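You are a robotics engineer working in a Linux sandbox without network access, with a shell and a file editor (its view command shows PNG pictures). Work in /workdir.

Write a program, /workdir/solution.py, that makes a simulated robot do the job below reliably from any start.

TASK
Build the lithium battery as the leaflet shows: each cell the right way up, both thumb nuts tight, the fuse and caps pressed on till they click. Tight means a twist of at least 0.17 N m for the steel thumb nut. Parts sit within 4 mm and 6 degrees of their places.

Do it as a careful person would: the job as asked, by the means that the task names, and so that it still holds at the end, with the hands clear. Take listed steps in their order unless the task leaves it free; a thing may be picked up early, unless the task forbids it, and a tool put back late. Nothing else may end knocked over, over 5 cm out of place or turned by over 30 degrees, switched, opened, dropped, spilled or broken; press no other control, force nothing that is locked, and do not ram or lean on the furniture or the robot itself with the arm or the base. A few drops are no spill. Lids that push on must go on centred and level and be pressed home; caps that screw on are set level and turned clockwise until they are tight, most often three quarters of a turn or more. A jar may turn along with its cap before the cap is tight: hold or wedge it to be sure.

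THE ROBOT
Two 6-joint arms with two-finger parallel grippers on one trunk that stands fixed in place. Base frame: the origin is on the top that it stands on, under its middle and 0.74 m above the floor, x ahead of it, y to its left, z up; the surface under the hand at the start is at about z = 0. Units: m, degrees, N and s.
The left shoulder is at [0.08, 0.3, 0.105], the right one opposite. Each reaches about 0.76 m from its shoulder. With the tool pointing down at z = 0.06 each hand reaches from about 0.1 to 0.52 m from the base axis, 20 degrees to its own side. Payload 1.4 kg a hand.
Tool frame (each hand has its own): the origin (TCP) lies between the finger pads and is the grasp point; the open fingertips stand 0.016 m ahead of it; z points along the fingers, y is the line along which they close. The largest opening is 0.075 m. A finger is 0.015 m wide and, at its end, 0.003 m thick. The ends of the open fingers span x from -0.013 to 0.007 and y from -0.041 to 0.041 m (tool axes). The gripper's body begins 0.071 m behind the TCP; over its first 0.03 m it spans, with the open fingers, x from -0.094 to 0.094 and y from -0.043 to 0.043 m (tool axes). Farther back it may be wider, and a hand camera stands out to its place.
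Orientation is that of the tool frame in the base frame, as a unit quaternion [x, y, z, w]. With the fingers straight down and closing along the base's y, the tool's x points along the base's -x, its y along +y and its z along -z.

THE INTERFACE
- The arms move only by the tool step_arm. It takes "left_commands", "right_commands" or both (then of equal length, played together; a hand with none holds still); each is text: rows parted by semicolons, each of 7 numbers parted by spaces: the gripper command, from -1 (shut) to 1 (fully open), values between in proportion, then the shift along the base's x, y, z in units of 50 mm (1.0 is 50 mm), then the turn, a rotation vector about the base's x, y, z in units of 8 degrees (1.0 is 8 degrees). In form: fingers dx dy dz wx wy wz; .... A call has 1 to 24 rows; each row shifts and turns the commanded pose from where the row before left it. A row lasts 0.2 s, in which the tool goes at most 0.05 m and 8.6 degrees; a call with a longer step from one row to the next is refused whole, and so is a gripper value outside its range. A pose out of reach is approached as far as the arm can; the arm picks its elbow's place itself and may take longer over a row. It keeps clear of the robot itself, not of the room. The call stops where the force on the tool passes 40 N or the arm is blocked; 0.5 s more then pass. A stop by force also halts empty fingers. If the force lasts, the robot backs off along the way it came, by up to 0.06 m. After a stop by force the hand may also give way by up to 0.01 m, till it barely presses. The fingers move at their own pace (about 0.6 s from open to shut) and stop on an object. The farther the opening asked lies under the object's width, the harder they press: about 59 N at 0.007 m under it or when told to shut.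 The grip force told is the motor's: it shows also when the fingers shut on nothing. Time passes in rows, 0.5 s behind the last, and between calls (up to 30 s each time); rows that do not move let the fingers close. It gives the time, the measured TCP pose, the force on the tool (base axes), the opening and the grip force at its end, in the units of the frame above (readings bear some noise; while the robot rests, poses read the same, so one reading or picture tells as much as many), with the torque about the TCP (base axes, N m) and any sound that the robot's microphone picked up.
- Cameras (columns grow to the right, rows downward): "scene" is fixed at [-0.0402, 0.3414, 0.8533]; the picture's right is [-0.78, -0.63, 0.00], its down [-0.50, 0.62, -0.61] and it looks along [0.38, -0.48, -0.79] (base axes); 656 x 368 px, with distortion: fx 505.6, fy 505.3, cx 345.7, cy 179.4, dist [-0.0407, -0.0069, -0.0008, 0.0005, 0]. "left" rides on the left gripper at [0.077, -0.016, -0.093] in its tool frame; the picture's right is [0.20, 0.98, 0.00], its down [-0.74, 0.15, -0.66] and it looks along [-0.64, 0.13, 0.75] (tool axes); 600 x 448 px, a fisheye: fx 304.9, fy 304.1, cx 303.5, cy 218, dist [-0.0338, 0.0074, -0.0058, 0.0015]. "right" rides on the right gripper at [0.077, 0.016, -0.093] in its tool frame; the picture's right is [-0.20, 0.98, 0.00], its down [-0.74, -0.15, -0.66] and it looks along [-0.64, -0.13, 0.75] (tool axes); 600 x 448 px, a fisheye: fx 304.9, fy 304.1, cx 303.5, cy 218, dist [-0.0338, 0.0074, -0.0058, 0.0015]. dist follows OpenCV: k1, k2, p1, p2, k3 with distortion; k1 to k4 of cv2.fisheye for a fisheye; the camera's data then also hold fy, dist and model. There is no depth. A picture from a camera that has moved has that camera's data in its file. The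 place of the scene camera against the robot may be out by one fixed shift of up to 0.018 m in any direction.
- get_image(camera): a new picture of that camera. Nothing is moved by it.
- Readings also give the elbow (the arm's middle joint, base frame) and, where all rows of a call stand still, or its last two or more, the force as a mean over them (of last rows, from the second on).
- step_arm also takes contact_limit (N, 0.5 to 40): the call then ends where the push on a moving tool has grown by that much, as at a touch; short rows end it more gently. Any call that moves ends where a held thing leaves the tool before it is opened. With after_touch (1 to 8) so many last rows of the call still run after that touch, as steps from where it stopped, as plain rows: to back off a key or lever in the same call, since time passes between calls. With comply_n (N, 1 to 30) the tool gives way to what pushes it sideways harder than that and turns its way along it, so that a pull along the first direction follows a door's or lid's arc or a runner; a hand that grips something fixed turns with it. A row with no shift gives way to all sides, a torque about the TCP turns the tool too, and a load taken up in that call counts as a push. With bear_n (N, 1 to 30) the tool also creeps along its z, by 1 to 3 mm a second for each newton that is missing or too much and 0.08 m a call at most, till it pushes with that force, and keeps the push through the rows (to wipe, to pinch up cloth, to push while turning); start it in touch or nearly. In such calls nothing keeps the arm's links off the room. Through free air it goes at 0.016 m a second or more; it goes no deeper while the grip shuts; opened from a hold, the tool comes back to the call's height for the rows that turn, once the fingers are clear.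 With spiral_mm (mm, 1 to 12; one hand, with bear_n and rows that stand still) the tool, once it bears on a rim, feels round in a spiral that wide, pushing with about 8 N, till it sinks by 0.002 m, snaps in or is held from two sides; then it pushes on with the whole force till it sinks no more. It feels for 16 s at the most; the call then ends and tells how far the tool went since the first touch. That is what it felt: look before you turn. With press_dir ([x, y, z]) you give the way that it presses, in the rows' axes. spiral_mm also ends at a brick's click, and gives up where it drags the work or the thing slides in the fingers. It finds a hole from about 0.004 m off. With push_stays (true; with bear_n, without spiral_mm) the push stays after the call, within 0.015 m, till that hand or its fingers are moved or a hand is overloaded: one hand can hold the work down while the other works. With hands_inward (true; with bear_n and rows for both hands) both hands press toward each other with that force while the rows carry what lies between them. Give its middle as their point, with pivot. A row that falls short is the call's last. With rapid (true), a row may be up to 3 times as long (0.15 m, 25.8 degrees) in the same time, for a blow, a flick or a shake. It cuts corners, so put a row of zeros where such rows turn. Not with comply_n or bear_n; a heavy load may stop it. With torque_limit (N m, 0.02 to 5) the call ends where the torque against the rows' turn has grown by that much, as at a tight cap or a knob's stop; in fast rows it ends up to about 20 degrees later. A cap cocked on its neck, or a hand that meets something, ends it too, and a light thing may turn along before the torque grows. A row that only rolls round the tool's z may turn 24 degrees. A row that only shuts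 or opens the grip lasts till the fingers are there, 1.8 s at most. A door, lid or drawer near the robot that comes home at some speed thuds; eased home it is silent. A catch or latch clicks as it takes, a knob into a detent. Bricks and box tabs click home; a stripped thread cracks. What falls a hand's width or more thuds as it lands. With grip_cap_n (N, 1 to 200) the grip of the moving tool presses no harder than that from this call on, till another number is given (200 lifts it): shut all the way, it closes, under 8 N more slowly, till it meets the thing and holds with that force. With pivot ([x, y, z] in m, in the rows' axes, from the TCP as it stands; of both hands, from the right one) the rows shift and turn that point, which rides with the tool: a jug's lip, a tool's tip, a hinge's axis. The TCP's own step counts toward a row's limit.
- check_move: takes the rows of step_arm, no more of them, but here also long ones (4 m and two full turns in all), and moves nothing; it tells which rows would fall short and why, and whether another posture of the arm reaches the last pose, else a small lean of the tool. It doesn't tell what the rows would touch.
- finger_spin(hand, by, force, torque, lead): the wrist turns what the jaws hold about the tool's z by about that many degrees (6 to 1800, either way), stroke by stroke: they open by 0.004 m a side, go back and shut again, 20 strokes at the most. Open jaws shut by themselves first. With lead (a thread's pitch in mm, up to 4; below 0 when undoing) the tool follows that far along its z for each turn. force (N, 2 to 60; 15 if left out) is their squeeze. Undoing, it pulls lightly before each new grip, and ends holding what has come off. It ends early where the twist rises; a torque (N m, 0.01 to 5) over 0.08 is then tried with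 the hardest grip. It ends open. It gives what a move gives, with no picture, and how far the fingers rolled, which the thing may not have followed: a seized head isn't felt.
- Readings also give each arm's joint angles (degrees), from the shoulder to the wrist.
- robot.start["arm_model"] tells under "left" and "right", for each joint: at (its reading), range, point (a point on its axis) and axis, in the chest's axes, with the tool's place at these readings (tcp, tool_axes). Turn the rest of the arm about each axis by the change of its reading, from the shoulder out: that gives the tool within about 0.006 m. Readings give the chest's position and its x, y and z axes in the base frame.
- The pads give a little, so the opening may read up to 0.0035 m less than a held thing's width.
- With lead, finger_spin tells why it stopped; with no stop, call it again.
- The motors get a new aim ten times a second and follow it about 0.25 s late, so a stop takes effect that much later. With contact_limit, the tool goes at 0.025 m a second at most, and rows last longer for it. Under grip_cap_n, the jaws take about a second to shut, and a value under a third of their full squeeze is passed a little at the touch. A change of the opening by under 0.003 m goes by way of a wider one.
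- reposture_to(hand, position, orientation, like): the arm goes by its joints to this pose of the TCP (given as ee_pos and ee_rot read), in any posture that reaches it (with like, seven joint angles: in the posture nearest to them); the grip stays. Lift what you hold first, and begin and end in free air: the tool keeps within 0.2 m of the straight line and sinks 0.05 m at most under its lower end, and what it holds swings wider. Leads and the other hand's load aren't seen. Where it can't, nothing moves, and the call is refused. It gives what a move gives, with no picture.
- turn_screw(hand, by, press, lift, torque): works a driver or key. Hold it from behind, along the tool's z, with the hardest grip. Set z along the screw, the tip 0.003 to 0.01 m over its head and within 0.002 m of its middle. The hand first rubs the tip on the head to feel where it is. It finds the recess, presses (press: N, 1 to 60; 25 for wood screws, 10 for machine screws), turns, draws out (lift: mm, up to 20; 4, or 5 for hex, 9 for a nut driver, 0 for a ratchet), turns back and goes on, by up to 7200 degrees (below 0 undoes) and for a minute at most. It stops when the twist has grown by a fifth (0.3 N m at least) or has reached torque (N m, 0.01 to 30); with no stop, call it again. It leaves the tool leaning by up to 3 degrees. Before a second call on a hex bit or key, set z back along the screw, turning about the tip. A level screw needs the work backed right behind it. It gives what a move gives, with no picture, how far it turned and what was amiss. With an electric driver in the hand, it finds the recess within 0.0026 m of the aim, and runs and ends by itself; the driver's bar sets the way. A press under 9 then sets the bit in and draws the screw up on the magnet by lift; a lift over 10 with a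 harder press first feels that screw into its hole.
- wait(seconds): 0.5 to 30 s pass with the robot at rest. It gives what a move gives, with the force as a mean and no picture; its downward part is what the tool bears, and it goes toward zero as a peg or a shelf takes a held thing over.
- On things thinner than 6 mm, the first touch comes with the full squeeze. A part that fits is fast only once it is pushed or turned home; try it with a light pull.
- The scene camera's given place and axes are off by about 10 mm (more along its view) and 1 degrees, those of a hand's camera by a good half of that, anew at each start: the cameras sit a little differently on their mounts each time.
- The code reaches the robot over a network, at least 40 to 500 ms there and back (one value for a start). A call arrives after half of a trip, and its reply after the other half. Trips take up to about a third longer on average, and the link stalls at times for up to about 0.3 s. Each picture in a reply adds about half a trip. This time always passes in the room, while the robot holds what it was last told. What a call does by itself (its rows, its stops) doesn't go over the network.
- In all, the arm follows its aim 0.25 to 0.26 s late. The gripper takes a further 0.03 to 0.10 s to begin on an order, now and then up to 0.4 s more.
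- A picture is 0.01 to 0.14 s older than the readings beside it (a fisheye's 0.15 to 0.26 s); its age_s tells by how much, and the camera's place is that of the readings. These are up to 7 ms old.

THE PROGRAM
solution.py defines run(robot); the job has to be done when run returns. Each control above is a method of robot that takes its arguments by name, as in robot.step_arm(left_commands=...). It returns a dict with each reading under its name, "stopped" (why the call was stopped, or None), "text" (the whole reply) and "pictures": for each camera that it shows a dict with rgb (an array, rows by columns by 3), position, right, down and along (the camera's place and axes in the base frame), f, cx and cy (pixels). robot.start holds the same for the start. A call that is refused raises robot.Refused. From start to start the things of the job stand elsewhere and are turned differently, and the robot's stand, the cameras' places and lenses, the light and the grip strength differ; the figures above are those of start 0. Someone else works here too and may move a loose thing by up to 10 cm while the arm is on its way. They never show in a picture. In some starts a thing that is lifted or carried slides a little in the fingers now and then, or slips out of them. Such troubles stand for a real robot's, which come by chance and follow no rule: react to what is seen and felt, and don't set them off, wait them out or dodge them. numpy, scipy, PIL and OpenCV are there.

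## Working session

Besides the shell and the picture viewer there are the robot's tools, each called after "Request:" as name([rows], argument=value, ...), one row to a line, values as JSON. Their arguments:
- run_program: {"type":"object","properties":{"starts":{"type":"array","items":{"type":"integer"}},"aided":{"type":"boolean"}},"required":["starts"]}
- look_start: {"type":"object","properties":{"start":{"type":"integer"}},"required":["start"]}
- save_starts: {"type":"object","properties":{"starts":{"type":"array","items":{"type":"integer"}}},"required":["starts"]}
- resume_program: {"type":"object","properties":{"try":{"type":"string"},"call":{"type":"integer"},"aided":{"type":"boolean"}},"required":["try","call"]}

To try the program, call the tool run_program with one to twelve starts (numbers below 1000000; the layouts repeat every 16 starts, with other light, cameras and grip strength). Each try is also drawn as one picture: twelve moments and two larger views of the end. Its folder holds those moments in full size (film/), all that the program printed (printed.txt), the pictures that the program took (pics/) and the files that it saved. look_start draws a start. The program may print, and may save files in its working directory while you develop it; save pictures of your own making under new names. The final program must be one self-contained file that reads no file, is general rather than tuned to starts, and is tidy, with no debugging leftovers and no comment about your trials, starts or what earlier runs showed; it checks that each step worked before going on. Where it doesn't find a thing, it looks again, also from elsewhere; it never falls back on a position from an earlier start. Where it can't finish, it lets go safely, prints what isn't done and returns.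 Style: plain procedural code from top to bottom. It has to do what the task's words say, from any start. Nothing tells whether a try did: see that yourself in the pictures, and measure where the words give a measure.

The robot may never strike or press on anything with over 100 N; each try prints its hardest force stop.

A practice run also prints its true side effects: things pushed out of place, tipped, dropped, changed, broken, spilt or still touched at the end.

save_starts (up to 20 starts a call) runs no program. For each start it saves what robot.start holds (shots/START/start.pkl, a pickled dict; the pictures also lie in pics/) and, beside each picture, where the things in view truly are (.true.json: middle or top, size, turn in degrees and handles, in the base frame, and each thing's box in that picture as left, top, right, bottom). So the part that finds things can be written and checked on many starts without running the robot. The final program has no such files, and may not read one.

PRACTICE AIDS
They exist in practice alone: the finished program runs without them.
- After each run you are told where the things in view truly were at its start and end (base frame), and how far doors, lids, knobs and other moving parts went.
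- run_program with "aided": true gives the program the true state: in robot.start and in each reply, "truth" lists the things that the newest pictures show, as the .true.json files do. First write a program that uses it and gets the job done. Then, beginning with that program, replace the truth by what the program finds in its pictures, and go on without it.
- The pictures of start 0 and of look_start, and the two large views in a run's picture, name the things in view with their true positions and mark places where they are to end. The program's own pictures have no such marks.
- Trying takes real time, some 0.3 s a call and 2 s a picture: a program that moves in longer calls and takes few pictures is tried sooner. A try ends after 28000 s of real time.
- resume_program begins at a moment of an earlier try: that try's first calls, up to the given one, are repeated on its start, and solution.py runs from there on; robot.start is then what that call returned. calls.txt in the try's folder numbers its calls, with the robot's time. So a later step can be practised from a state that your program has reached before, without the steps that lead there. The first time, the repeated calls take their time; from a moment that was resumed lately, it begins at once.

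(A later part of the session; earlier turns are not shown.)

```bash
cd /workdir; cat > solution.py <<'EOF'
import numpy as np, pickle, time
from scipy.spatial.transform import Rotation as Rot
DOWN=np.diag([-1.,1,-1])
LOG=[]
def rz(a): return Rot.from_euler('z',a,degrees=True).as_matrix()
def ry(a): return Rot.from_euler('y',a,degrees=True).as_matrix()
def pose(r,h): return np.array(r[h+'_ee_pos']),Rot.from_quat(r[h+'_ee_rot']).as_matrix()
def run(robot):
    st={'r':robot.start}
    print([a for a in dir(robot) if not a.startswith('_')])
    def move(h,p,R,g=1):
        p0,R0=pose(st['r'],h)
        dp=np.array(p)-p0; w=Rot.from_matrix(R@R0.T).as_rotvec(degrees=True)
        n=int(max(1,np.ceil(np.linalg.norm(dp)/0.03),np.ceil(np.linalg.norm(w)/7)))
        row=' '.join(f'{v:.4f}' for v in [g,*(dp/n/0.05),*(w/n/8)])
        t=time.time()
        r=robot.step_arm(**{h+'_commands':';'.join([row]*n)})
        st['r']=r
        p1,R1=pose(r,h)
        print('move',n,time.time()-t,np.round((p1-p)*1000,1),np.round(Rot.from_matrix(R1@R.T).as_rotvec(degrees=True),1),r['stopped'],list(r.get('pictures',{})))
        LOG.append(r)
        return r
    def pic(c):
        t=time.time()
        r=robot.get_image(camera=c); LOG.append(r); print('pic',time.time()-t,list(r.keys()))
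        return r
    r=move('right',[0.38,-0.2,0.2],ry(-25)@DOWN); print(r['text'])
    r=pic('right'); print(r['text'])
    for y in (-0.2,-0.1,0.0):
        for z in (0.25,0.15):
            move('right',[0.5,y,z],ry(-25)@DOWN)
            move('right',[0.5,y,z],ry(-25)@DOWN)
            pic('right')
    move('right',[0.35,-0.1,0.2],ry(-15)@DOWN)
    move('right',[0.3,-0.1,0.15],DOWN)
    pic('right')
    move('right',[0.2,-0.1,0.1],DOWN)
    pic('right')
    pic('scene')
    pickle.dump(LOG,open('log.pkl','wb'))
EOF
```

```text
(no output)
```

Request:
run_program(starts=[4], aided=true)

```text
start 4: the program ran to its end; ended at 23 s after 26 calls; force stops 0; side effects: none; picture: runs/004_start4/film.png
truly, at the start (base frame, m): black cell holder middle [0.36, -0.051, 0.057], turned -103.0 degrees; lithium cell middle [0.244, 0.105, 0.035], turned -90.0 degrees; lithium cell middle [0.341, 0.147, 0.035], turned -92.0 degrees; lithium cell middle [0.224, 0.175, 0.035], turned -92.0 degrees; lithium cell middle [0.396, 0.167, 0.035], turned -106.0 degrees; lithium cell middle [0.344, 0.237, 0.035], turned -69.0 degrees; lithium cell middle [0.408, 0.11, 0.035], turned -93.0 degrees; lithium cell middle [0.287, 0.211, 0.035], turned -73.0 degrees; lithium cell middle [0.312, 0.094, 0.035], turned -86.0 degrees; orange cell frame middle [0.234, -0.278, 0.005], turned 23.0 degrees; wide copper link middle [0.482, 0.141, 0.009], turned -2.0 degrees; red terminal link middle [0.521, 0.219, 0.019], turned -121.0 degrees; black terminal link middle [0.489, -0.166, 0.019], turned 91.0 degrees; grey battery cover middle [0.462, -0.307, 0.016], turned -102.0 degrees; steel thumb nut middle [0.19, -0.048, 0.009], turned -63.0 degrees; steel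 thumb nut middle [0.256, 0.045, 0.009], turned -75.0 degrees
truly, at the end (base frame, m): black cell holder middle [0.36, -0.051, 0.057], turned -103.0 degrees; lithium cell middle [0.244, 0.105, 0.035], turned -90.0 degrees; lithium cell middle [0.341, 0.147, 0.035], turned -92.0 degrees; lithium cell middle [0.224, 0.175, 0.035], turned -92.0 degrees; lithium cell middle [0.396, 0.167, 0.035], turned -106.0 degrees; lithium cell middle [0.344, 0.237, 0.035], turned -69.0 degrees; lithium cell middle [0.408, 0.11, 0.035], turned -93.0 degrees; lithium cell middle [0.287, 0.211, 0.035], turned -73.0 degrees; lithium cell middle [0.312, 0.094, 0.035], turned -86.0 degrees; orange cell frame middle [0.234, -0.278, 0.005], turned 23.0 degrees; wide copper link middle [0.482, 0.141, 0.009], turned -2.0 degrees; red terminal link middle [0.521, 0.219, 0.019], turned -121.0 degrees; black terminal link middle [0.489, -0.166, 0.019], turned 91.0 degrees; grey battery cover middle [0.462, -0.307, 0.016], turned -102.0 degrees; steel thumb nut middle [0.19, -0.048, 0.009], turned -63.0 degrees; steel thumb nut middle [0.256, 0.045, 0.009], turned -75.0 degrees
t_contact_force: [0.6, 0.3, 0.6]
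left_wrist_torque: [0.0, 0.02, -0.01]
left_gripper_width: 0.075
left_grip_force: 0.0
left_joint angles: [0.6, 25.2, 0.0, 76.7, 78.9, 89.8, 0.7]
left_elbow: [0.1946, 0.2992, 0.3423]
right_ee_pos: [0.3794, -0.2006, 0.1987]
right_ee_rot: [-0.003, 0.977, 0.001, 0.213]
right_contact_force: [-0.1, -0.5, -0.8]
right_wrist_torque: [0.01, -0.01, 0.05]
right_gripper_width: 0.0749
right_grip_force: 0.1
right_joint angles: [18.9, 3.1, 0.0, 85.1, 68.3, 97.7, 17.1]
right_elbow: [0.0926, -0.2909, 0.369]
right joints allow a turn about the tool's z of: [100.0, -140.0]
chest position: [0.0001, -0.0001, 0.105]
chest axes: [[1.0, 0.0, 0.0], [0.0, 1.0, 0.0], [0.0, 0.0, 1.0]]
head pan, tilt: [-15.2, 49.7]
pic 1.6349022388458252 ['stopped', 'text', 'taken', 'truth', 'pictures']
taken
move 5 1.6145803928375244 [-26.1   1.2  -6.9] [ 0.  -1.  -0.7] None []
move 1 0.755115270614624 [-24.2   1.3  -7.9] [ 0.  -1.  -0.7] None []
pic 1.5004627704620361 ['stopped', 'text', 'taken', 'truth', 'pictures']
move 4 1.4267001152038574 [ 1.  -0.1 -2.3] [-0.1  0.5  0.1] None []
move 1 1.3136005401611328 [ 0.8 -0.9 -5.5] [-0.   0.7  0.2] None []
pic 1.5586590766906738 ['stopped', 'text', 'taken', 'truth', 'pictures']
move 5 1.2765121459960938 [ -1.3 -44.6 -38.1] [ 0.6 -1.   0.6] None []
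move 2 0.8406655788421631 [ -1.4 -43.7 -38.3] [ 0.6 -1.   0.6] None []
pic 1.5023117065429688 ['stopped', 'text', 'taken', 'truth', 'pictures']
move 3 2.723879814147949 [ 0.4  1.8 -0.6] [-0.   0.3  0.1] None []
move 1 1.4190003871917725 [-0.9  0.7 -6.4] [-0.4  0.8  0. ] None []
pic 1.567600965499878 ['stopped', 'text', 'taken', 'truth', 'pictures']
move 5 1.0780863761901855 [ -1.5 -78.4 -72.3] [ 0.5 -0.8 -0. ] None []
move 4 0.8586070537567139 [ -1.8 -77.1 -72.5] [ 0.4 -0.8 -0.1] None []
pic 1.622694730758667 ['stopped', 'text', 'taken', 'truth', 'pictures']
move 3 0.8931169509887695 [ -4.3 -70.1  25. ] [ 0.4 -0.8 -0. ] None []
move 3 0.8223774433135986 [ -2.4 -62.7  19.1] [ 0.5 -1.  -0.1] None []
pic 2.1527280807495117 ['stopped', 'text', 'taken', 'truth', 'pictures']
move 6 1.777123212814331 [ 5.4  1.  -5.4] [-0.6 -0.1  0. ] None []
move 3 1.1417362689971924 [-1.6 -1.2 -0.4] [-0.5  0.6 -0.2] None []
pic 1.818662166595459 ['stopped', 'text', 'taken', 'truth', 'pictures']
move 4 1.5214743614196777 [-1.9 -0.9  2.5] [-0.1  0.2  0.1] None []
pic 2.4131040573120117 ['stopped', 'text', 'taken', 'truth', 'pictures']
pic 1.129809856414795 ['stopped', 'text', 'taken', 'truth', 'pictures']
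```

```bash
cd /workdir; ls -R runs/004_start4 | head -70; head -30 runs/004_start4/printed.txt; cat runs/004_start4/calls.txt | head
```

```text
runs/004_start4:
calls.txt
film
film.png
log.pkl
pics
printed.txt
solution.py

runs/004_start4/film:
00_0s.png
01_7s.png
02_7s.png
03_12s.png
04_12s.png
05_17s.png
06_17s.png
07_23s.png
08_23s.png
09_23s.png
10_23s.png
11_23s.png

runs/004_start4/pics:
000_left.json
000_left.png
000_right.json
000_right.png
000_scene.json
000_scene.png
002_right.json
002_right.png
005_right.json
005_right.png
009_right.json
009_right.png
012_right.json
012_right.png
016_right.json
016_right.png
019_right.json
019_right.png
023_right.json
023_right.png
026_right.json
026_right.png
029_right.json
029_right.png
030_scene.json
030_scene.png
['Refused', 'start']
move 5 1.5002539157867432 [-0.6 -0.6 -1.3] [0.  0.4 0.4] None []
t: 1.8
left_ee_pos: [0.3971, 0.2954, 0.1125]
left_ee_rot: [-0.002, 1.0, -0.002, -0.007]
left_contact_force: [0.6, 0.3, 0.6]
left_wrist_torque: [0.0, 0.02, -0.01]
left_gripper_width: 0.075
left_grip_force: 0.0
left_joint angles: [0.6, 25.2, 0.0, 76.7, 78.9, 89.8, 0.7]
left_elbow: [0.1946, 0.2992, 0.3423]
right_ee_pos: [0.3794, -0.2006, 0.1987]
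right_ee_rot: [-0.003, 0.977, 0.001, 0.213]
right_contact_force: [-0.1, -0.5, -0.8]
right_wrist_torque: [0.01, -0.01, 0.05]
right_gripper_width: 0.0749
right_grip_force: 0.1
right_joint angles: [18.9, 3.1, 0.0, 85.1, 68.3, 97.7, 17.1]
right_elbow: [0.0926, -0.2909, 0.369]
right joints allow a turn about the tool's z of: [100.0, -140.0]
chest position: [0.0001, -0.0001, 0.105]
chest axes: [[1.0, 0.0, 0.0], [0.0, 1.0, 0.0], [0.0, 0.0, 1.0]]
head pan, tilt: [-15.2, 49.7]
pic 1.6349022388458252 ['stopped', 'text', 'taken', 'truth', 'pictures']
taken
move 5 1.6145803928375244 [-26.1   1.2  -6.9] [ 0.  -1.  -0.7] None []
move 1 0.755115270614624 [-24.2   1.3  -7.9] [ 0.  -1.  -0.7] None []
pic 1.5004627704620361 ['stopped', 'text', 'taken', 'truth', 'pictures']
move 4 1.4267001152038574 [ 1.  -0.1 -2.3] [-0.1  0.5  0.1] None []
move 1 1.3136005401611328 [ 0.8 -0.9 -5.5] [-0.   0.7  0.2] None []
1 1.8 s step_arm
2 2.0 s get_image
3 3.8 s step_arm
4 4.7 s step_arm
5 4.9 s get_image
6 6.5 s step_arm
7 7.5 s step_arm
8 7.7 s get_image
9 9.1 s step_arm
10 10.0 s step_arm
```

View /workdir/runs/004_start4/film.png

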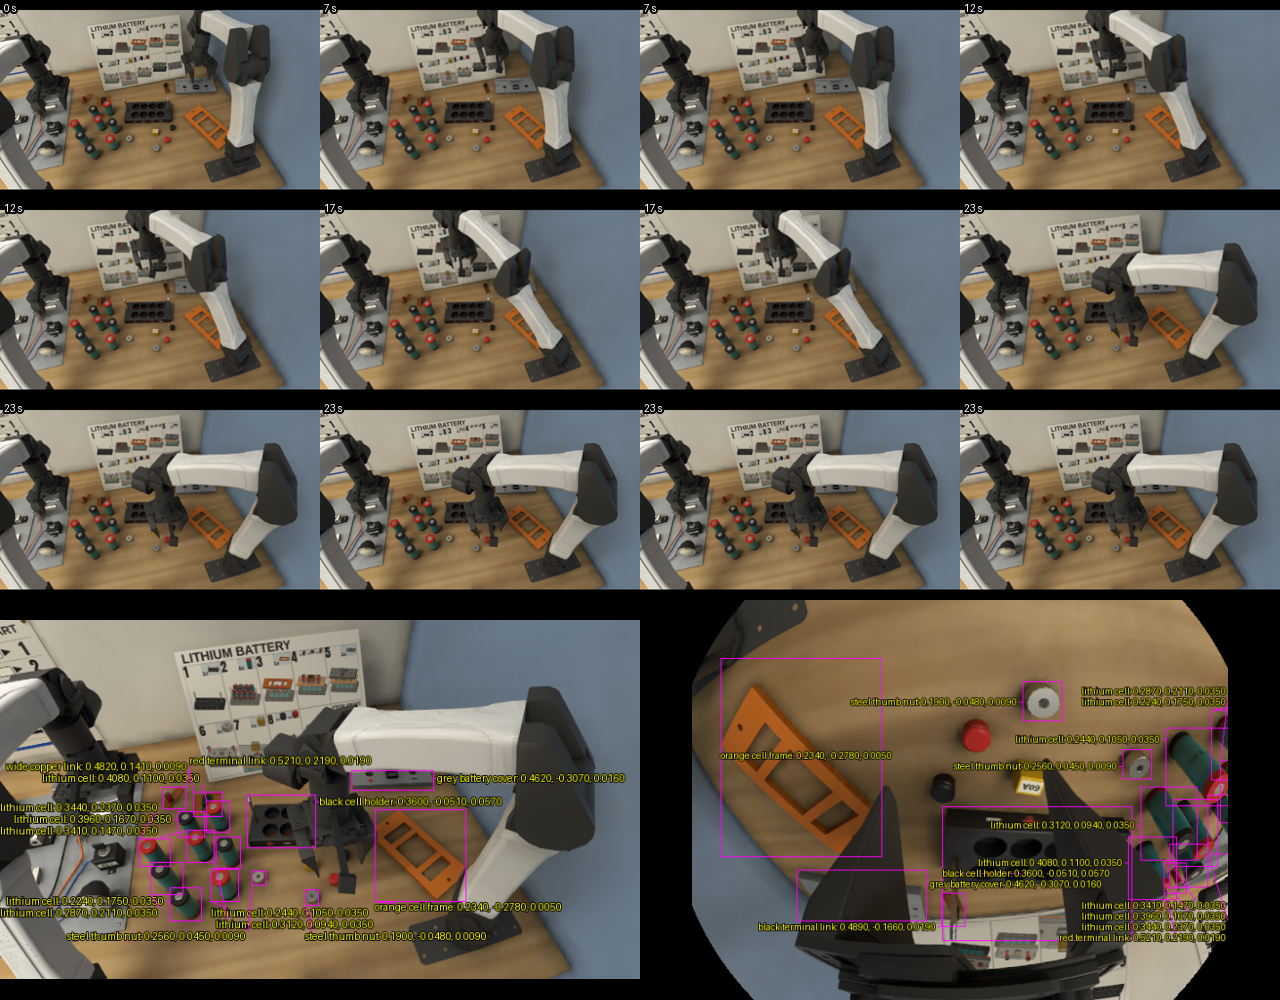

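```bash
cd /workdir; python3 -c "
import cv2,numpy as np
P='runs/004_start4/pics/'
ims=[cv2.imread(P+f'{i:03d}_right.png')[::-1,::-1] for i in (2,5,9,12,16,19)]
cv2.imwrite('v/a.png',np.vstack([np.hstack(ims[i*2:i*2+2]) for i in range(3)]))
"
```

```text
(no output)
```

View /workdir/v/a.png

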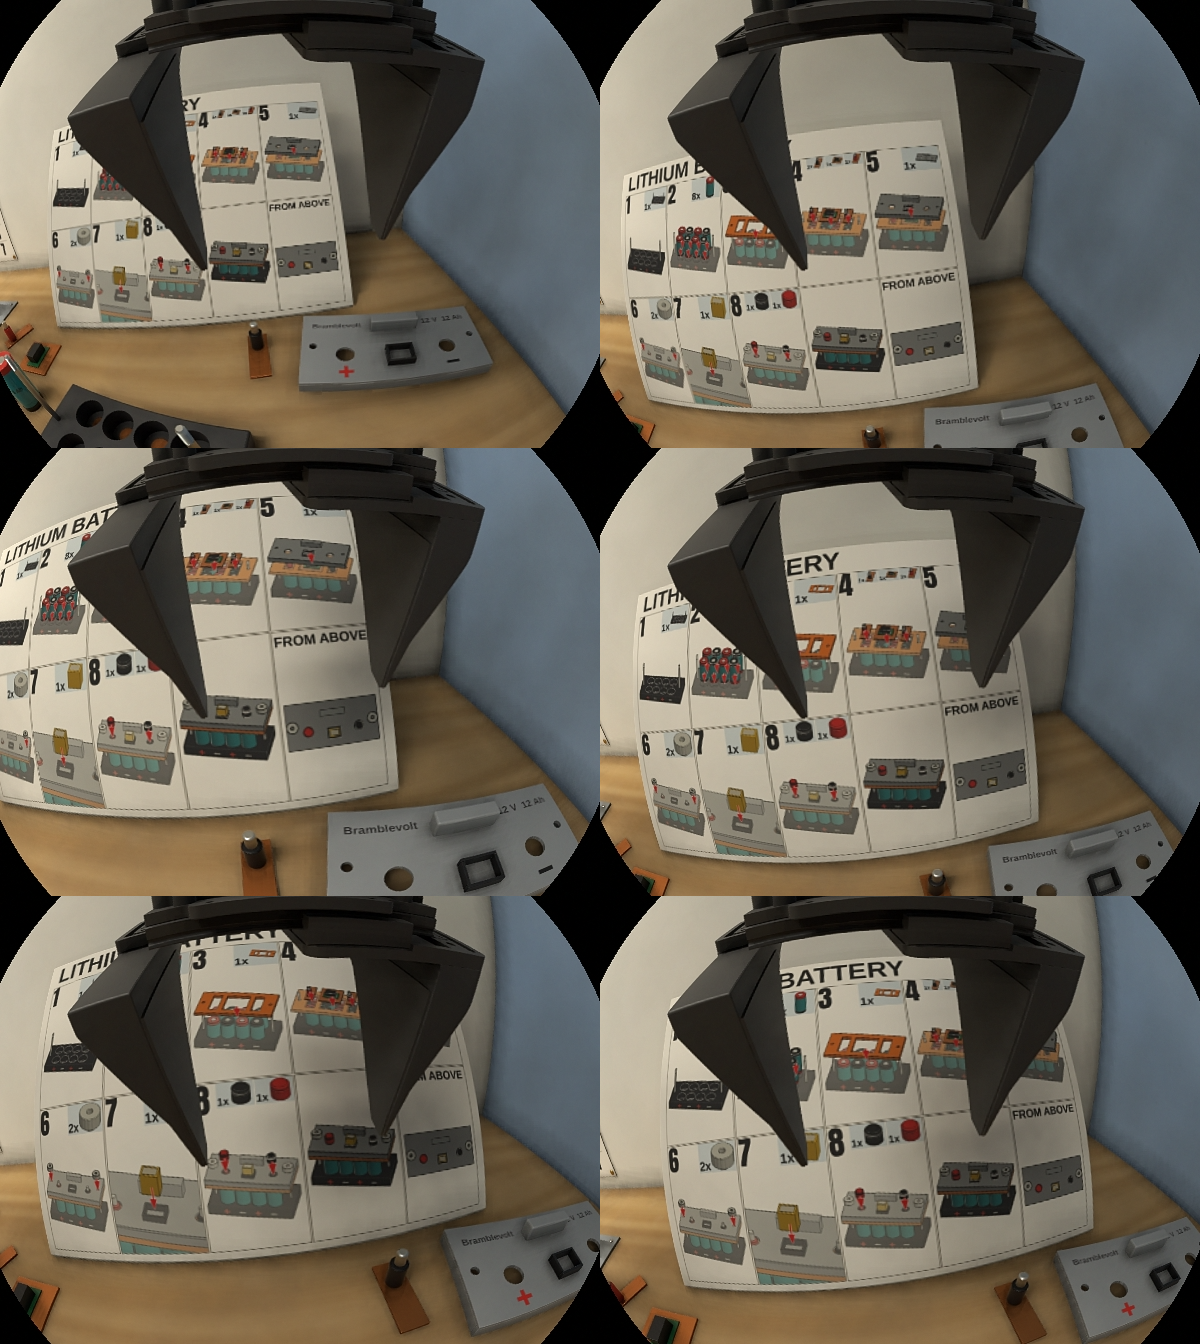

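```bash
cd /workdir; python3 -c "
import cv2,numpy as np
P='runs/004_start4/pics/'
def L(i): return cv2.imread(P+f'{i:03d}_right.png')[::-1,::-1]
def c(i,x,y,w=130,h=110): return cv2.resize(L(i)[y:y+h,x:x+w],None,fx=5,fy=5,interpolation=cv2.INTER_CUBIC)
cv2.imwrite('v/a.png',np.vstack([np.hstack([c(12,35,160),c(9,170,60)]),np.hstack([c(19,210,100),c(9,250,60)]),np.hstack([c(9,165,230),c(9,270,225)])]))
ims=[cv2.imread(P+f'{i:03d}_right.png')[::-1,::-1] for i in (23,26,29)]
cv2.imwrite('v/b.png',cv2.resize(np.hstack(ims[1:]),None,fx=1.5,fy=1.5,interpolation=cv2.INTER_CUBIC))
"
```

```text
(no output)
```

View /workdir/v/a.png

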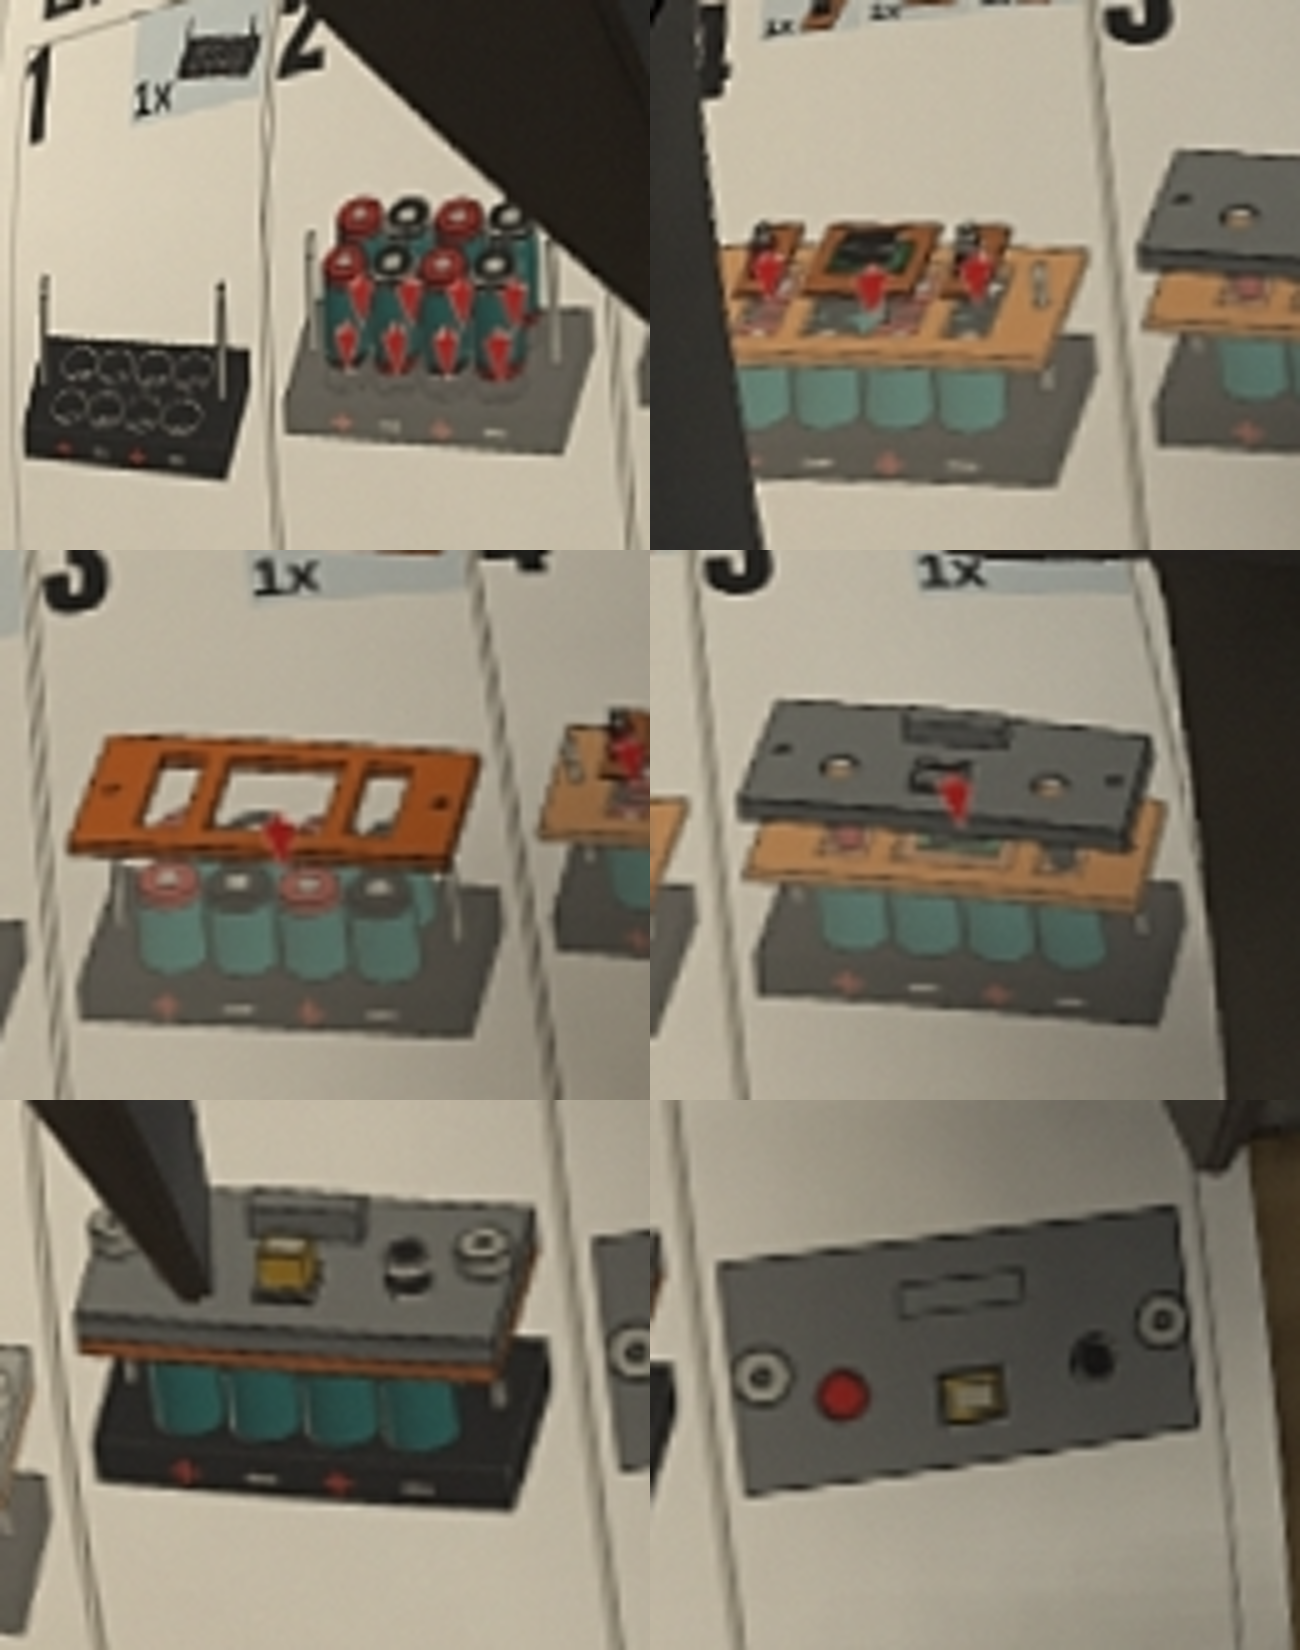

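View /workdir/v/b.png

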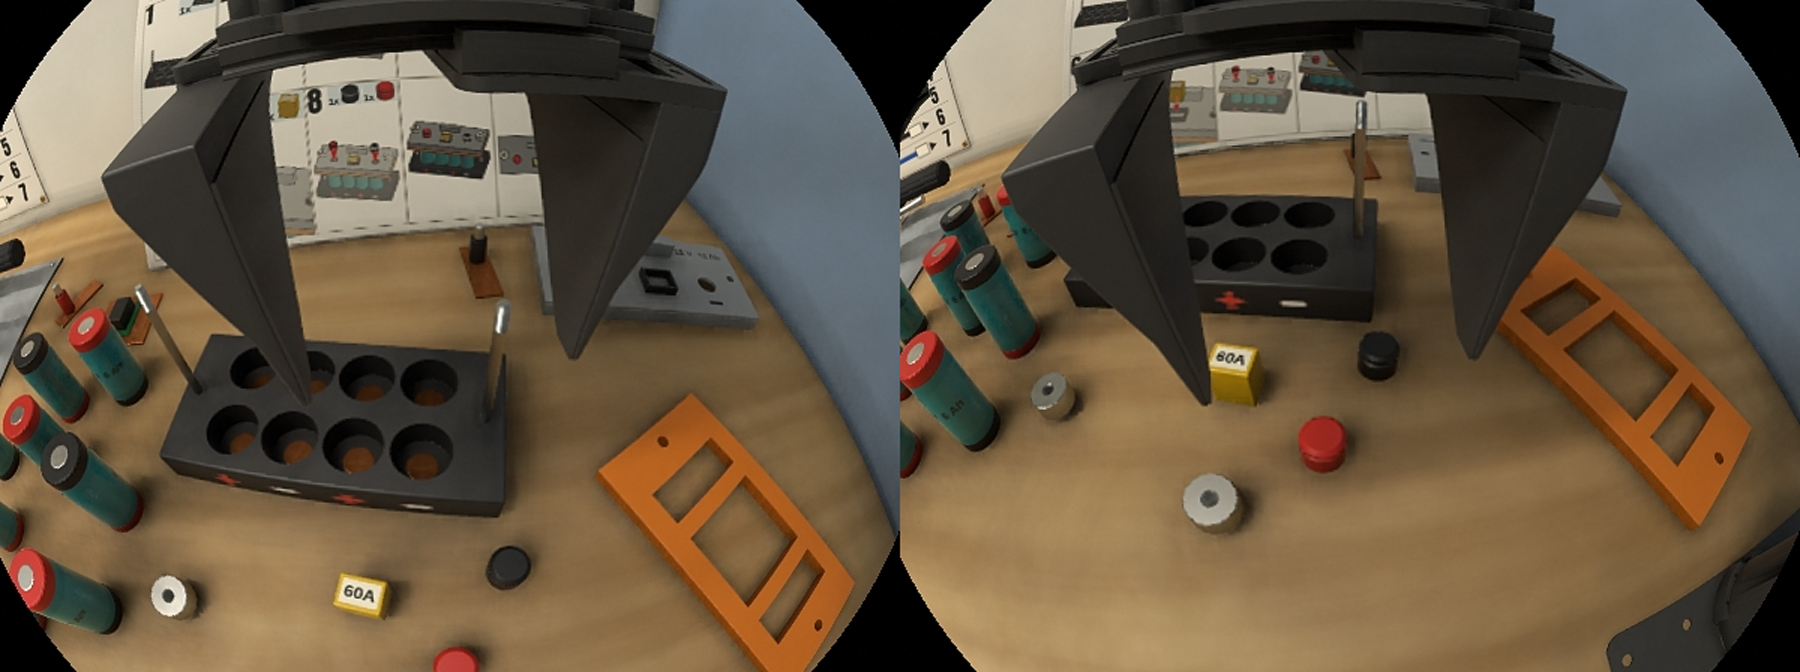

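```bash
cd /workdir
cat > solution.py <<'EOF'
import numpy as np, pickle, time
from scipy.spatial.transform import Rotation as Rot
DOWN=np.diag([-1.,1,-1])
LOG=[]
np.set_printoptions(suppress=True,linewidth=200)
def rz(a): return Rot.from_euler('z',a,degrees=True).as_matrix()
def ry(a): return Rot.from_euler('y',a,degrees=True).as_matrix()
def pose(r,h): return np.array(r[h+'_ee_pos']),Rot.from_quat(r[h+'_ee_rot']).as_matrix()
def run(robot):
    st={'r':robot.start}
    def move(h,p,R,g=1):
        p0,R0=pose(st['r'],h)
        dp=np.array(p)-p0; w=Rot.from_matrix(R@R0.T).as_rotvec(degrees=True)
        n=int(max(1,np.ceil(np.linalg.norm(dp)/0.03),np.ceil(np.linalg.norm(w)/7)))
        row=' '.join(f'{v:.4f}' for v in [g,*(dp/n/0.05),*(w/n/8)])
        r=robot.step_arm(**{h+'_commands':';'.join([row]*n)})
        st['r']=r
        p1,R1=pose(r,h)
        print('move',n,np.round((p1-p)*1000,1),np.round(Rot.from_matrix(R1@R.T).as_rotvec(degrees=True),1),r['stopped'],r[h+'_joint angles'])
        return r
    def step(d,w=(0,0,0),n=1,z=0,**k):
        h='right'
        p0,R0=pose(st['r'],h)
        row=' '.join(f'{v:.4f}' for v in [1,*(np.array(d)/50/n),*(np.array(w)/8/n)])
        t=time.time()
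        r=robot.step_arm(right_commands=';'.join([row]*n+['1 0 0 0 0 0 0']*z),**k)
        p1,R1=pose(r,h)
        print('step',d,w,n,z,k,'dt',round(r['t']-st['r']['t'],2),round(time.time()-t,2),np.round((p1-p0)*1000,1),np.round(Rot.from_matrix(R1@R0.T).as_rotvec(degrees=True),1),r['stopped'],r[h+'_joint angles'],r[h+'_contact_force'],r[h+'_wrist_torque'])
        st['r']=r
    move('right',[0.30,-0.2,0.13],DOWN)
    for i in range(3): step((0,0,0))
    r=robot.wait(seconds=2); print(r['text'])
    for ax in range(3):
        for s in (1,1,1,1,1,1,-1,-1,-1,-1,-1,-1):
            d=[0,0,0];d[ax]=s; step(d)
    for ax in range(3):
        for s in (5,5,-5,-5):
            d=[0,0,0];d[ax]=s; step(d)
    for ax in range(3):
        for s in (1,1,1,-1,-1,-1):
            d=[0,0,0];d[ax]=s; step((0,0,0),d)
    step((0,0,-20),n=2); step((0,0,0),z=4); step((0,0,20),n=2,z=4)
    r=robot.check_move(right_commands='1 4 0 0 0 0 0'); print(r)
EOF
```

```text
(no output)
```

Request:
run_program(starts=[0])

```text
start 0: the program ran to its end; ended at 81 s after 75 calls; force stops 0; side effects: none; picture: runs/005_start0/film.png
truly, at the start (base frame, m): 
truly, at the end (base frame, m): 
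.6, -0.9] [-0.01, -0.07, -0.02]
step (0, 0, 0) [0, -1, 0] 1 0 {} dt 1.0 0.77 [0.6 1.1 0. ] [ 0.  -0.2  0.1] None [19.1, 8.5, 0.0, 94.9, 79.0, 89.4, 19.0] [1.6, 0.1, 0.8] [-0.02, 0.03, 0.0]
step (0, 0, 0) [0, -1, 0] 1 0 {} dt 1.1 0.79 [0.4 0.3 0.2] [ 0.2 -0.6  0.1] None [19.2, 8.0, 0.0, 95.3, 78.4, 89.5, 19.0] [1.3, 0.7, 1.4] [-0.02, -0.03, 0.0]
step (0, 0, 0) [0, -1, 0] 1 0 {} dt 1.0 0.81 [-0.4 -0.8  0.6] [ 0.2 -1.1 -0. ] None [19.2, 6.9, 0.0, 96.3, 77.4, 89.6, 19.0] [1.1, 0.5, -0.2] [0.02, 0.04, 0.03]
step (0, 0, 0) [0, 0, 1] 1 0 {} dt 0.9 1.42 [ 0.2  0.  -0.7] [-0.1 -0.1  0.1] None [19.2, 6.9, 0.0, 96.4, 77.3, 89.7, 18.8] [2.0, 0.3, 0.6] [-0.03, 0.06, 0.0]
step (0, 0, 0) [0, 0, 1] 1 0 {} dt 1.1 0.84 [-0.1  0.3 -0.3] [ 0.1 -0.   0.8] None [19.4, 6.9, 0.0, 96.5, 77.1, 89.6, 18.2] [0.8, -0.1, 1.3] [0.0, -0.01, -0.04]
step (0, 0, 0) [0, 0, 1] 1 0 {} dt 1.0 0.87 [-0.3  0.2  0. ] [ 0.  -0.   0.9] None [19.6, 6.9, 0.0, 96.5, 77.2, 89.6, 17.5] [0.1, 0.1, -0.3] [0.03, -0.01, -0.01]
step (0, 0, 0) [0, 0, -1] 1 0 {} dt 1.0 0.85 [0. 0. 0.] [-0.   0.  -0.1] None [19.6, 6.9, 0.0, 96.5, 77.2, 89.6, 17.6] [0.2, -0.2, 0.4] [0.04, 0.0, 0.01]
step (0, 0, 0) [0, 0, -1] 1 0 {} dt 1.0 0.9 [ 0.3 -0.2  0. ] [-0.   0.  -0.8] None [19.4, 6.8, 0.0, 96.5, 77.1, 89.6, 18.2] [1.7, 0.6, 0.5] [0.03, 0.03, 0.0]
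step (0, 0, 0) [0, 0, -1] 1 0 {} dt 1.0 1.51 [-0.3  0.9  0.2] [-0.   0.  -0.7] None [19.5, 6.8, 0.0, 96.5, 77.1, 89.6, 18.9] [1.4, 0.5, 0.7] [0.03, -0.01, 0.03]
step (0, 0, -20) (0, 0, 0) 2 0 {} dt 1.3 1.11 [  0.3   0.8 -18.6] [ 0.1 -0.3  0.1] None [19.6, 6.8, 0.0, 100.6, 72.7, 89.6, 19.0] [1.5, 0.6, 0.7] [-0.01, 0.05, 0.02]
step (0, 0, 0) (0, 0, 0) 1 4 {} dt 1.7 1.34 [ 0.  -0.3 -0.1] [-0.   0.  -0.1] None [19.5, 6.8, 0.0, 100.7, 72.7, 89.6, 19.0] [0.7, 0.5, 0.8] [0.0, 0.01, -0.01]
step (0, 0, 20) (0, 0, 0) 2 4 {} dt 2.1 1.54 [-0.3 -0.7 15.9] [-0.1  0.3 -0.2] None [19.4, 6.8, 0.0, 97.2, 76.5, 89.6, 19.1] [0.5, -1.0, -0.2] [0.02, 0.01, 0.0]
{'stopped': None, 'text': 'right hand would fall short: row 1 (row 1: joint 4 at its end (1 is at the shoulder); short by 0.071 m and 0.0 degrees; no clear posture reaches the last pose from here; it does with the tool turned by [11.0, -11.0, 0.0] degrees about the base axes)', 'right hand would fall short': 'row 1 (row 1: joint 4 at its end (1 is at the shoulder); short by 0.071 m and 0.0 degrees; no clear posture reaches the last pose from here; it does with the tool turned by [11.0, -11.0, 0.0] degrees about the base axes)', 'pictures': {}}
```

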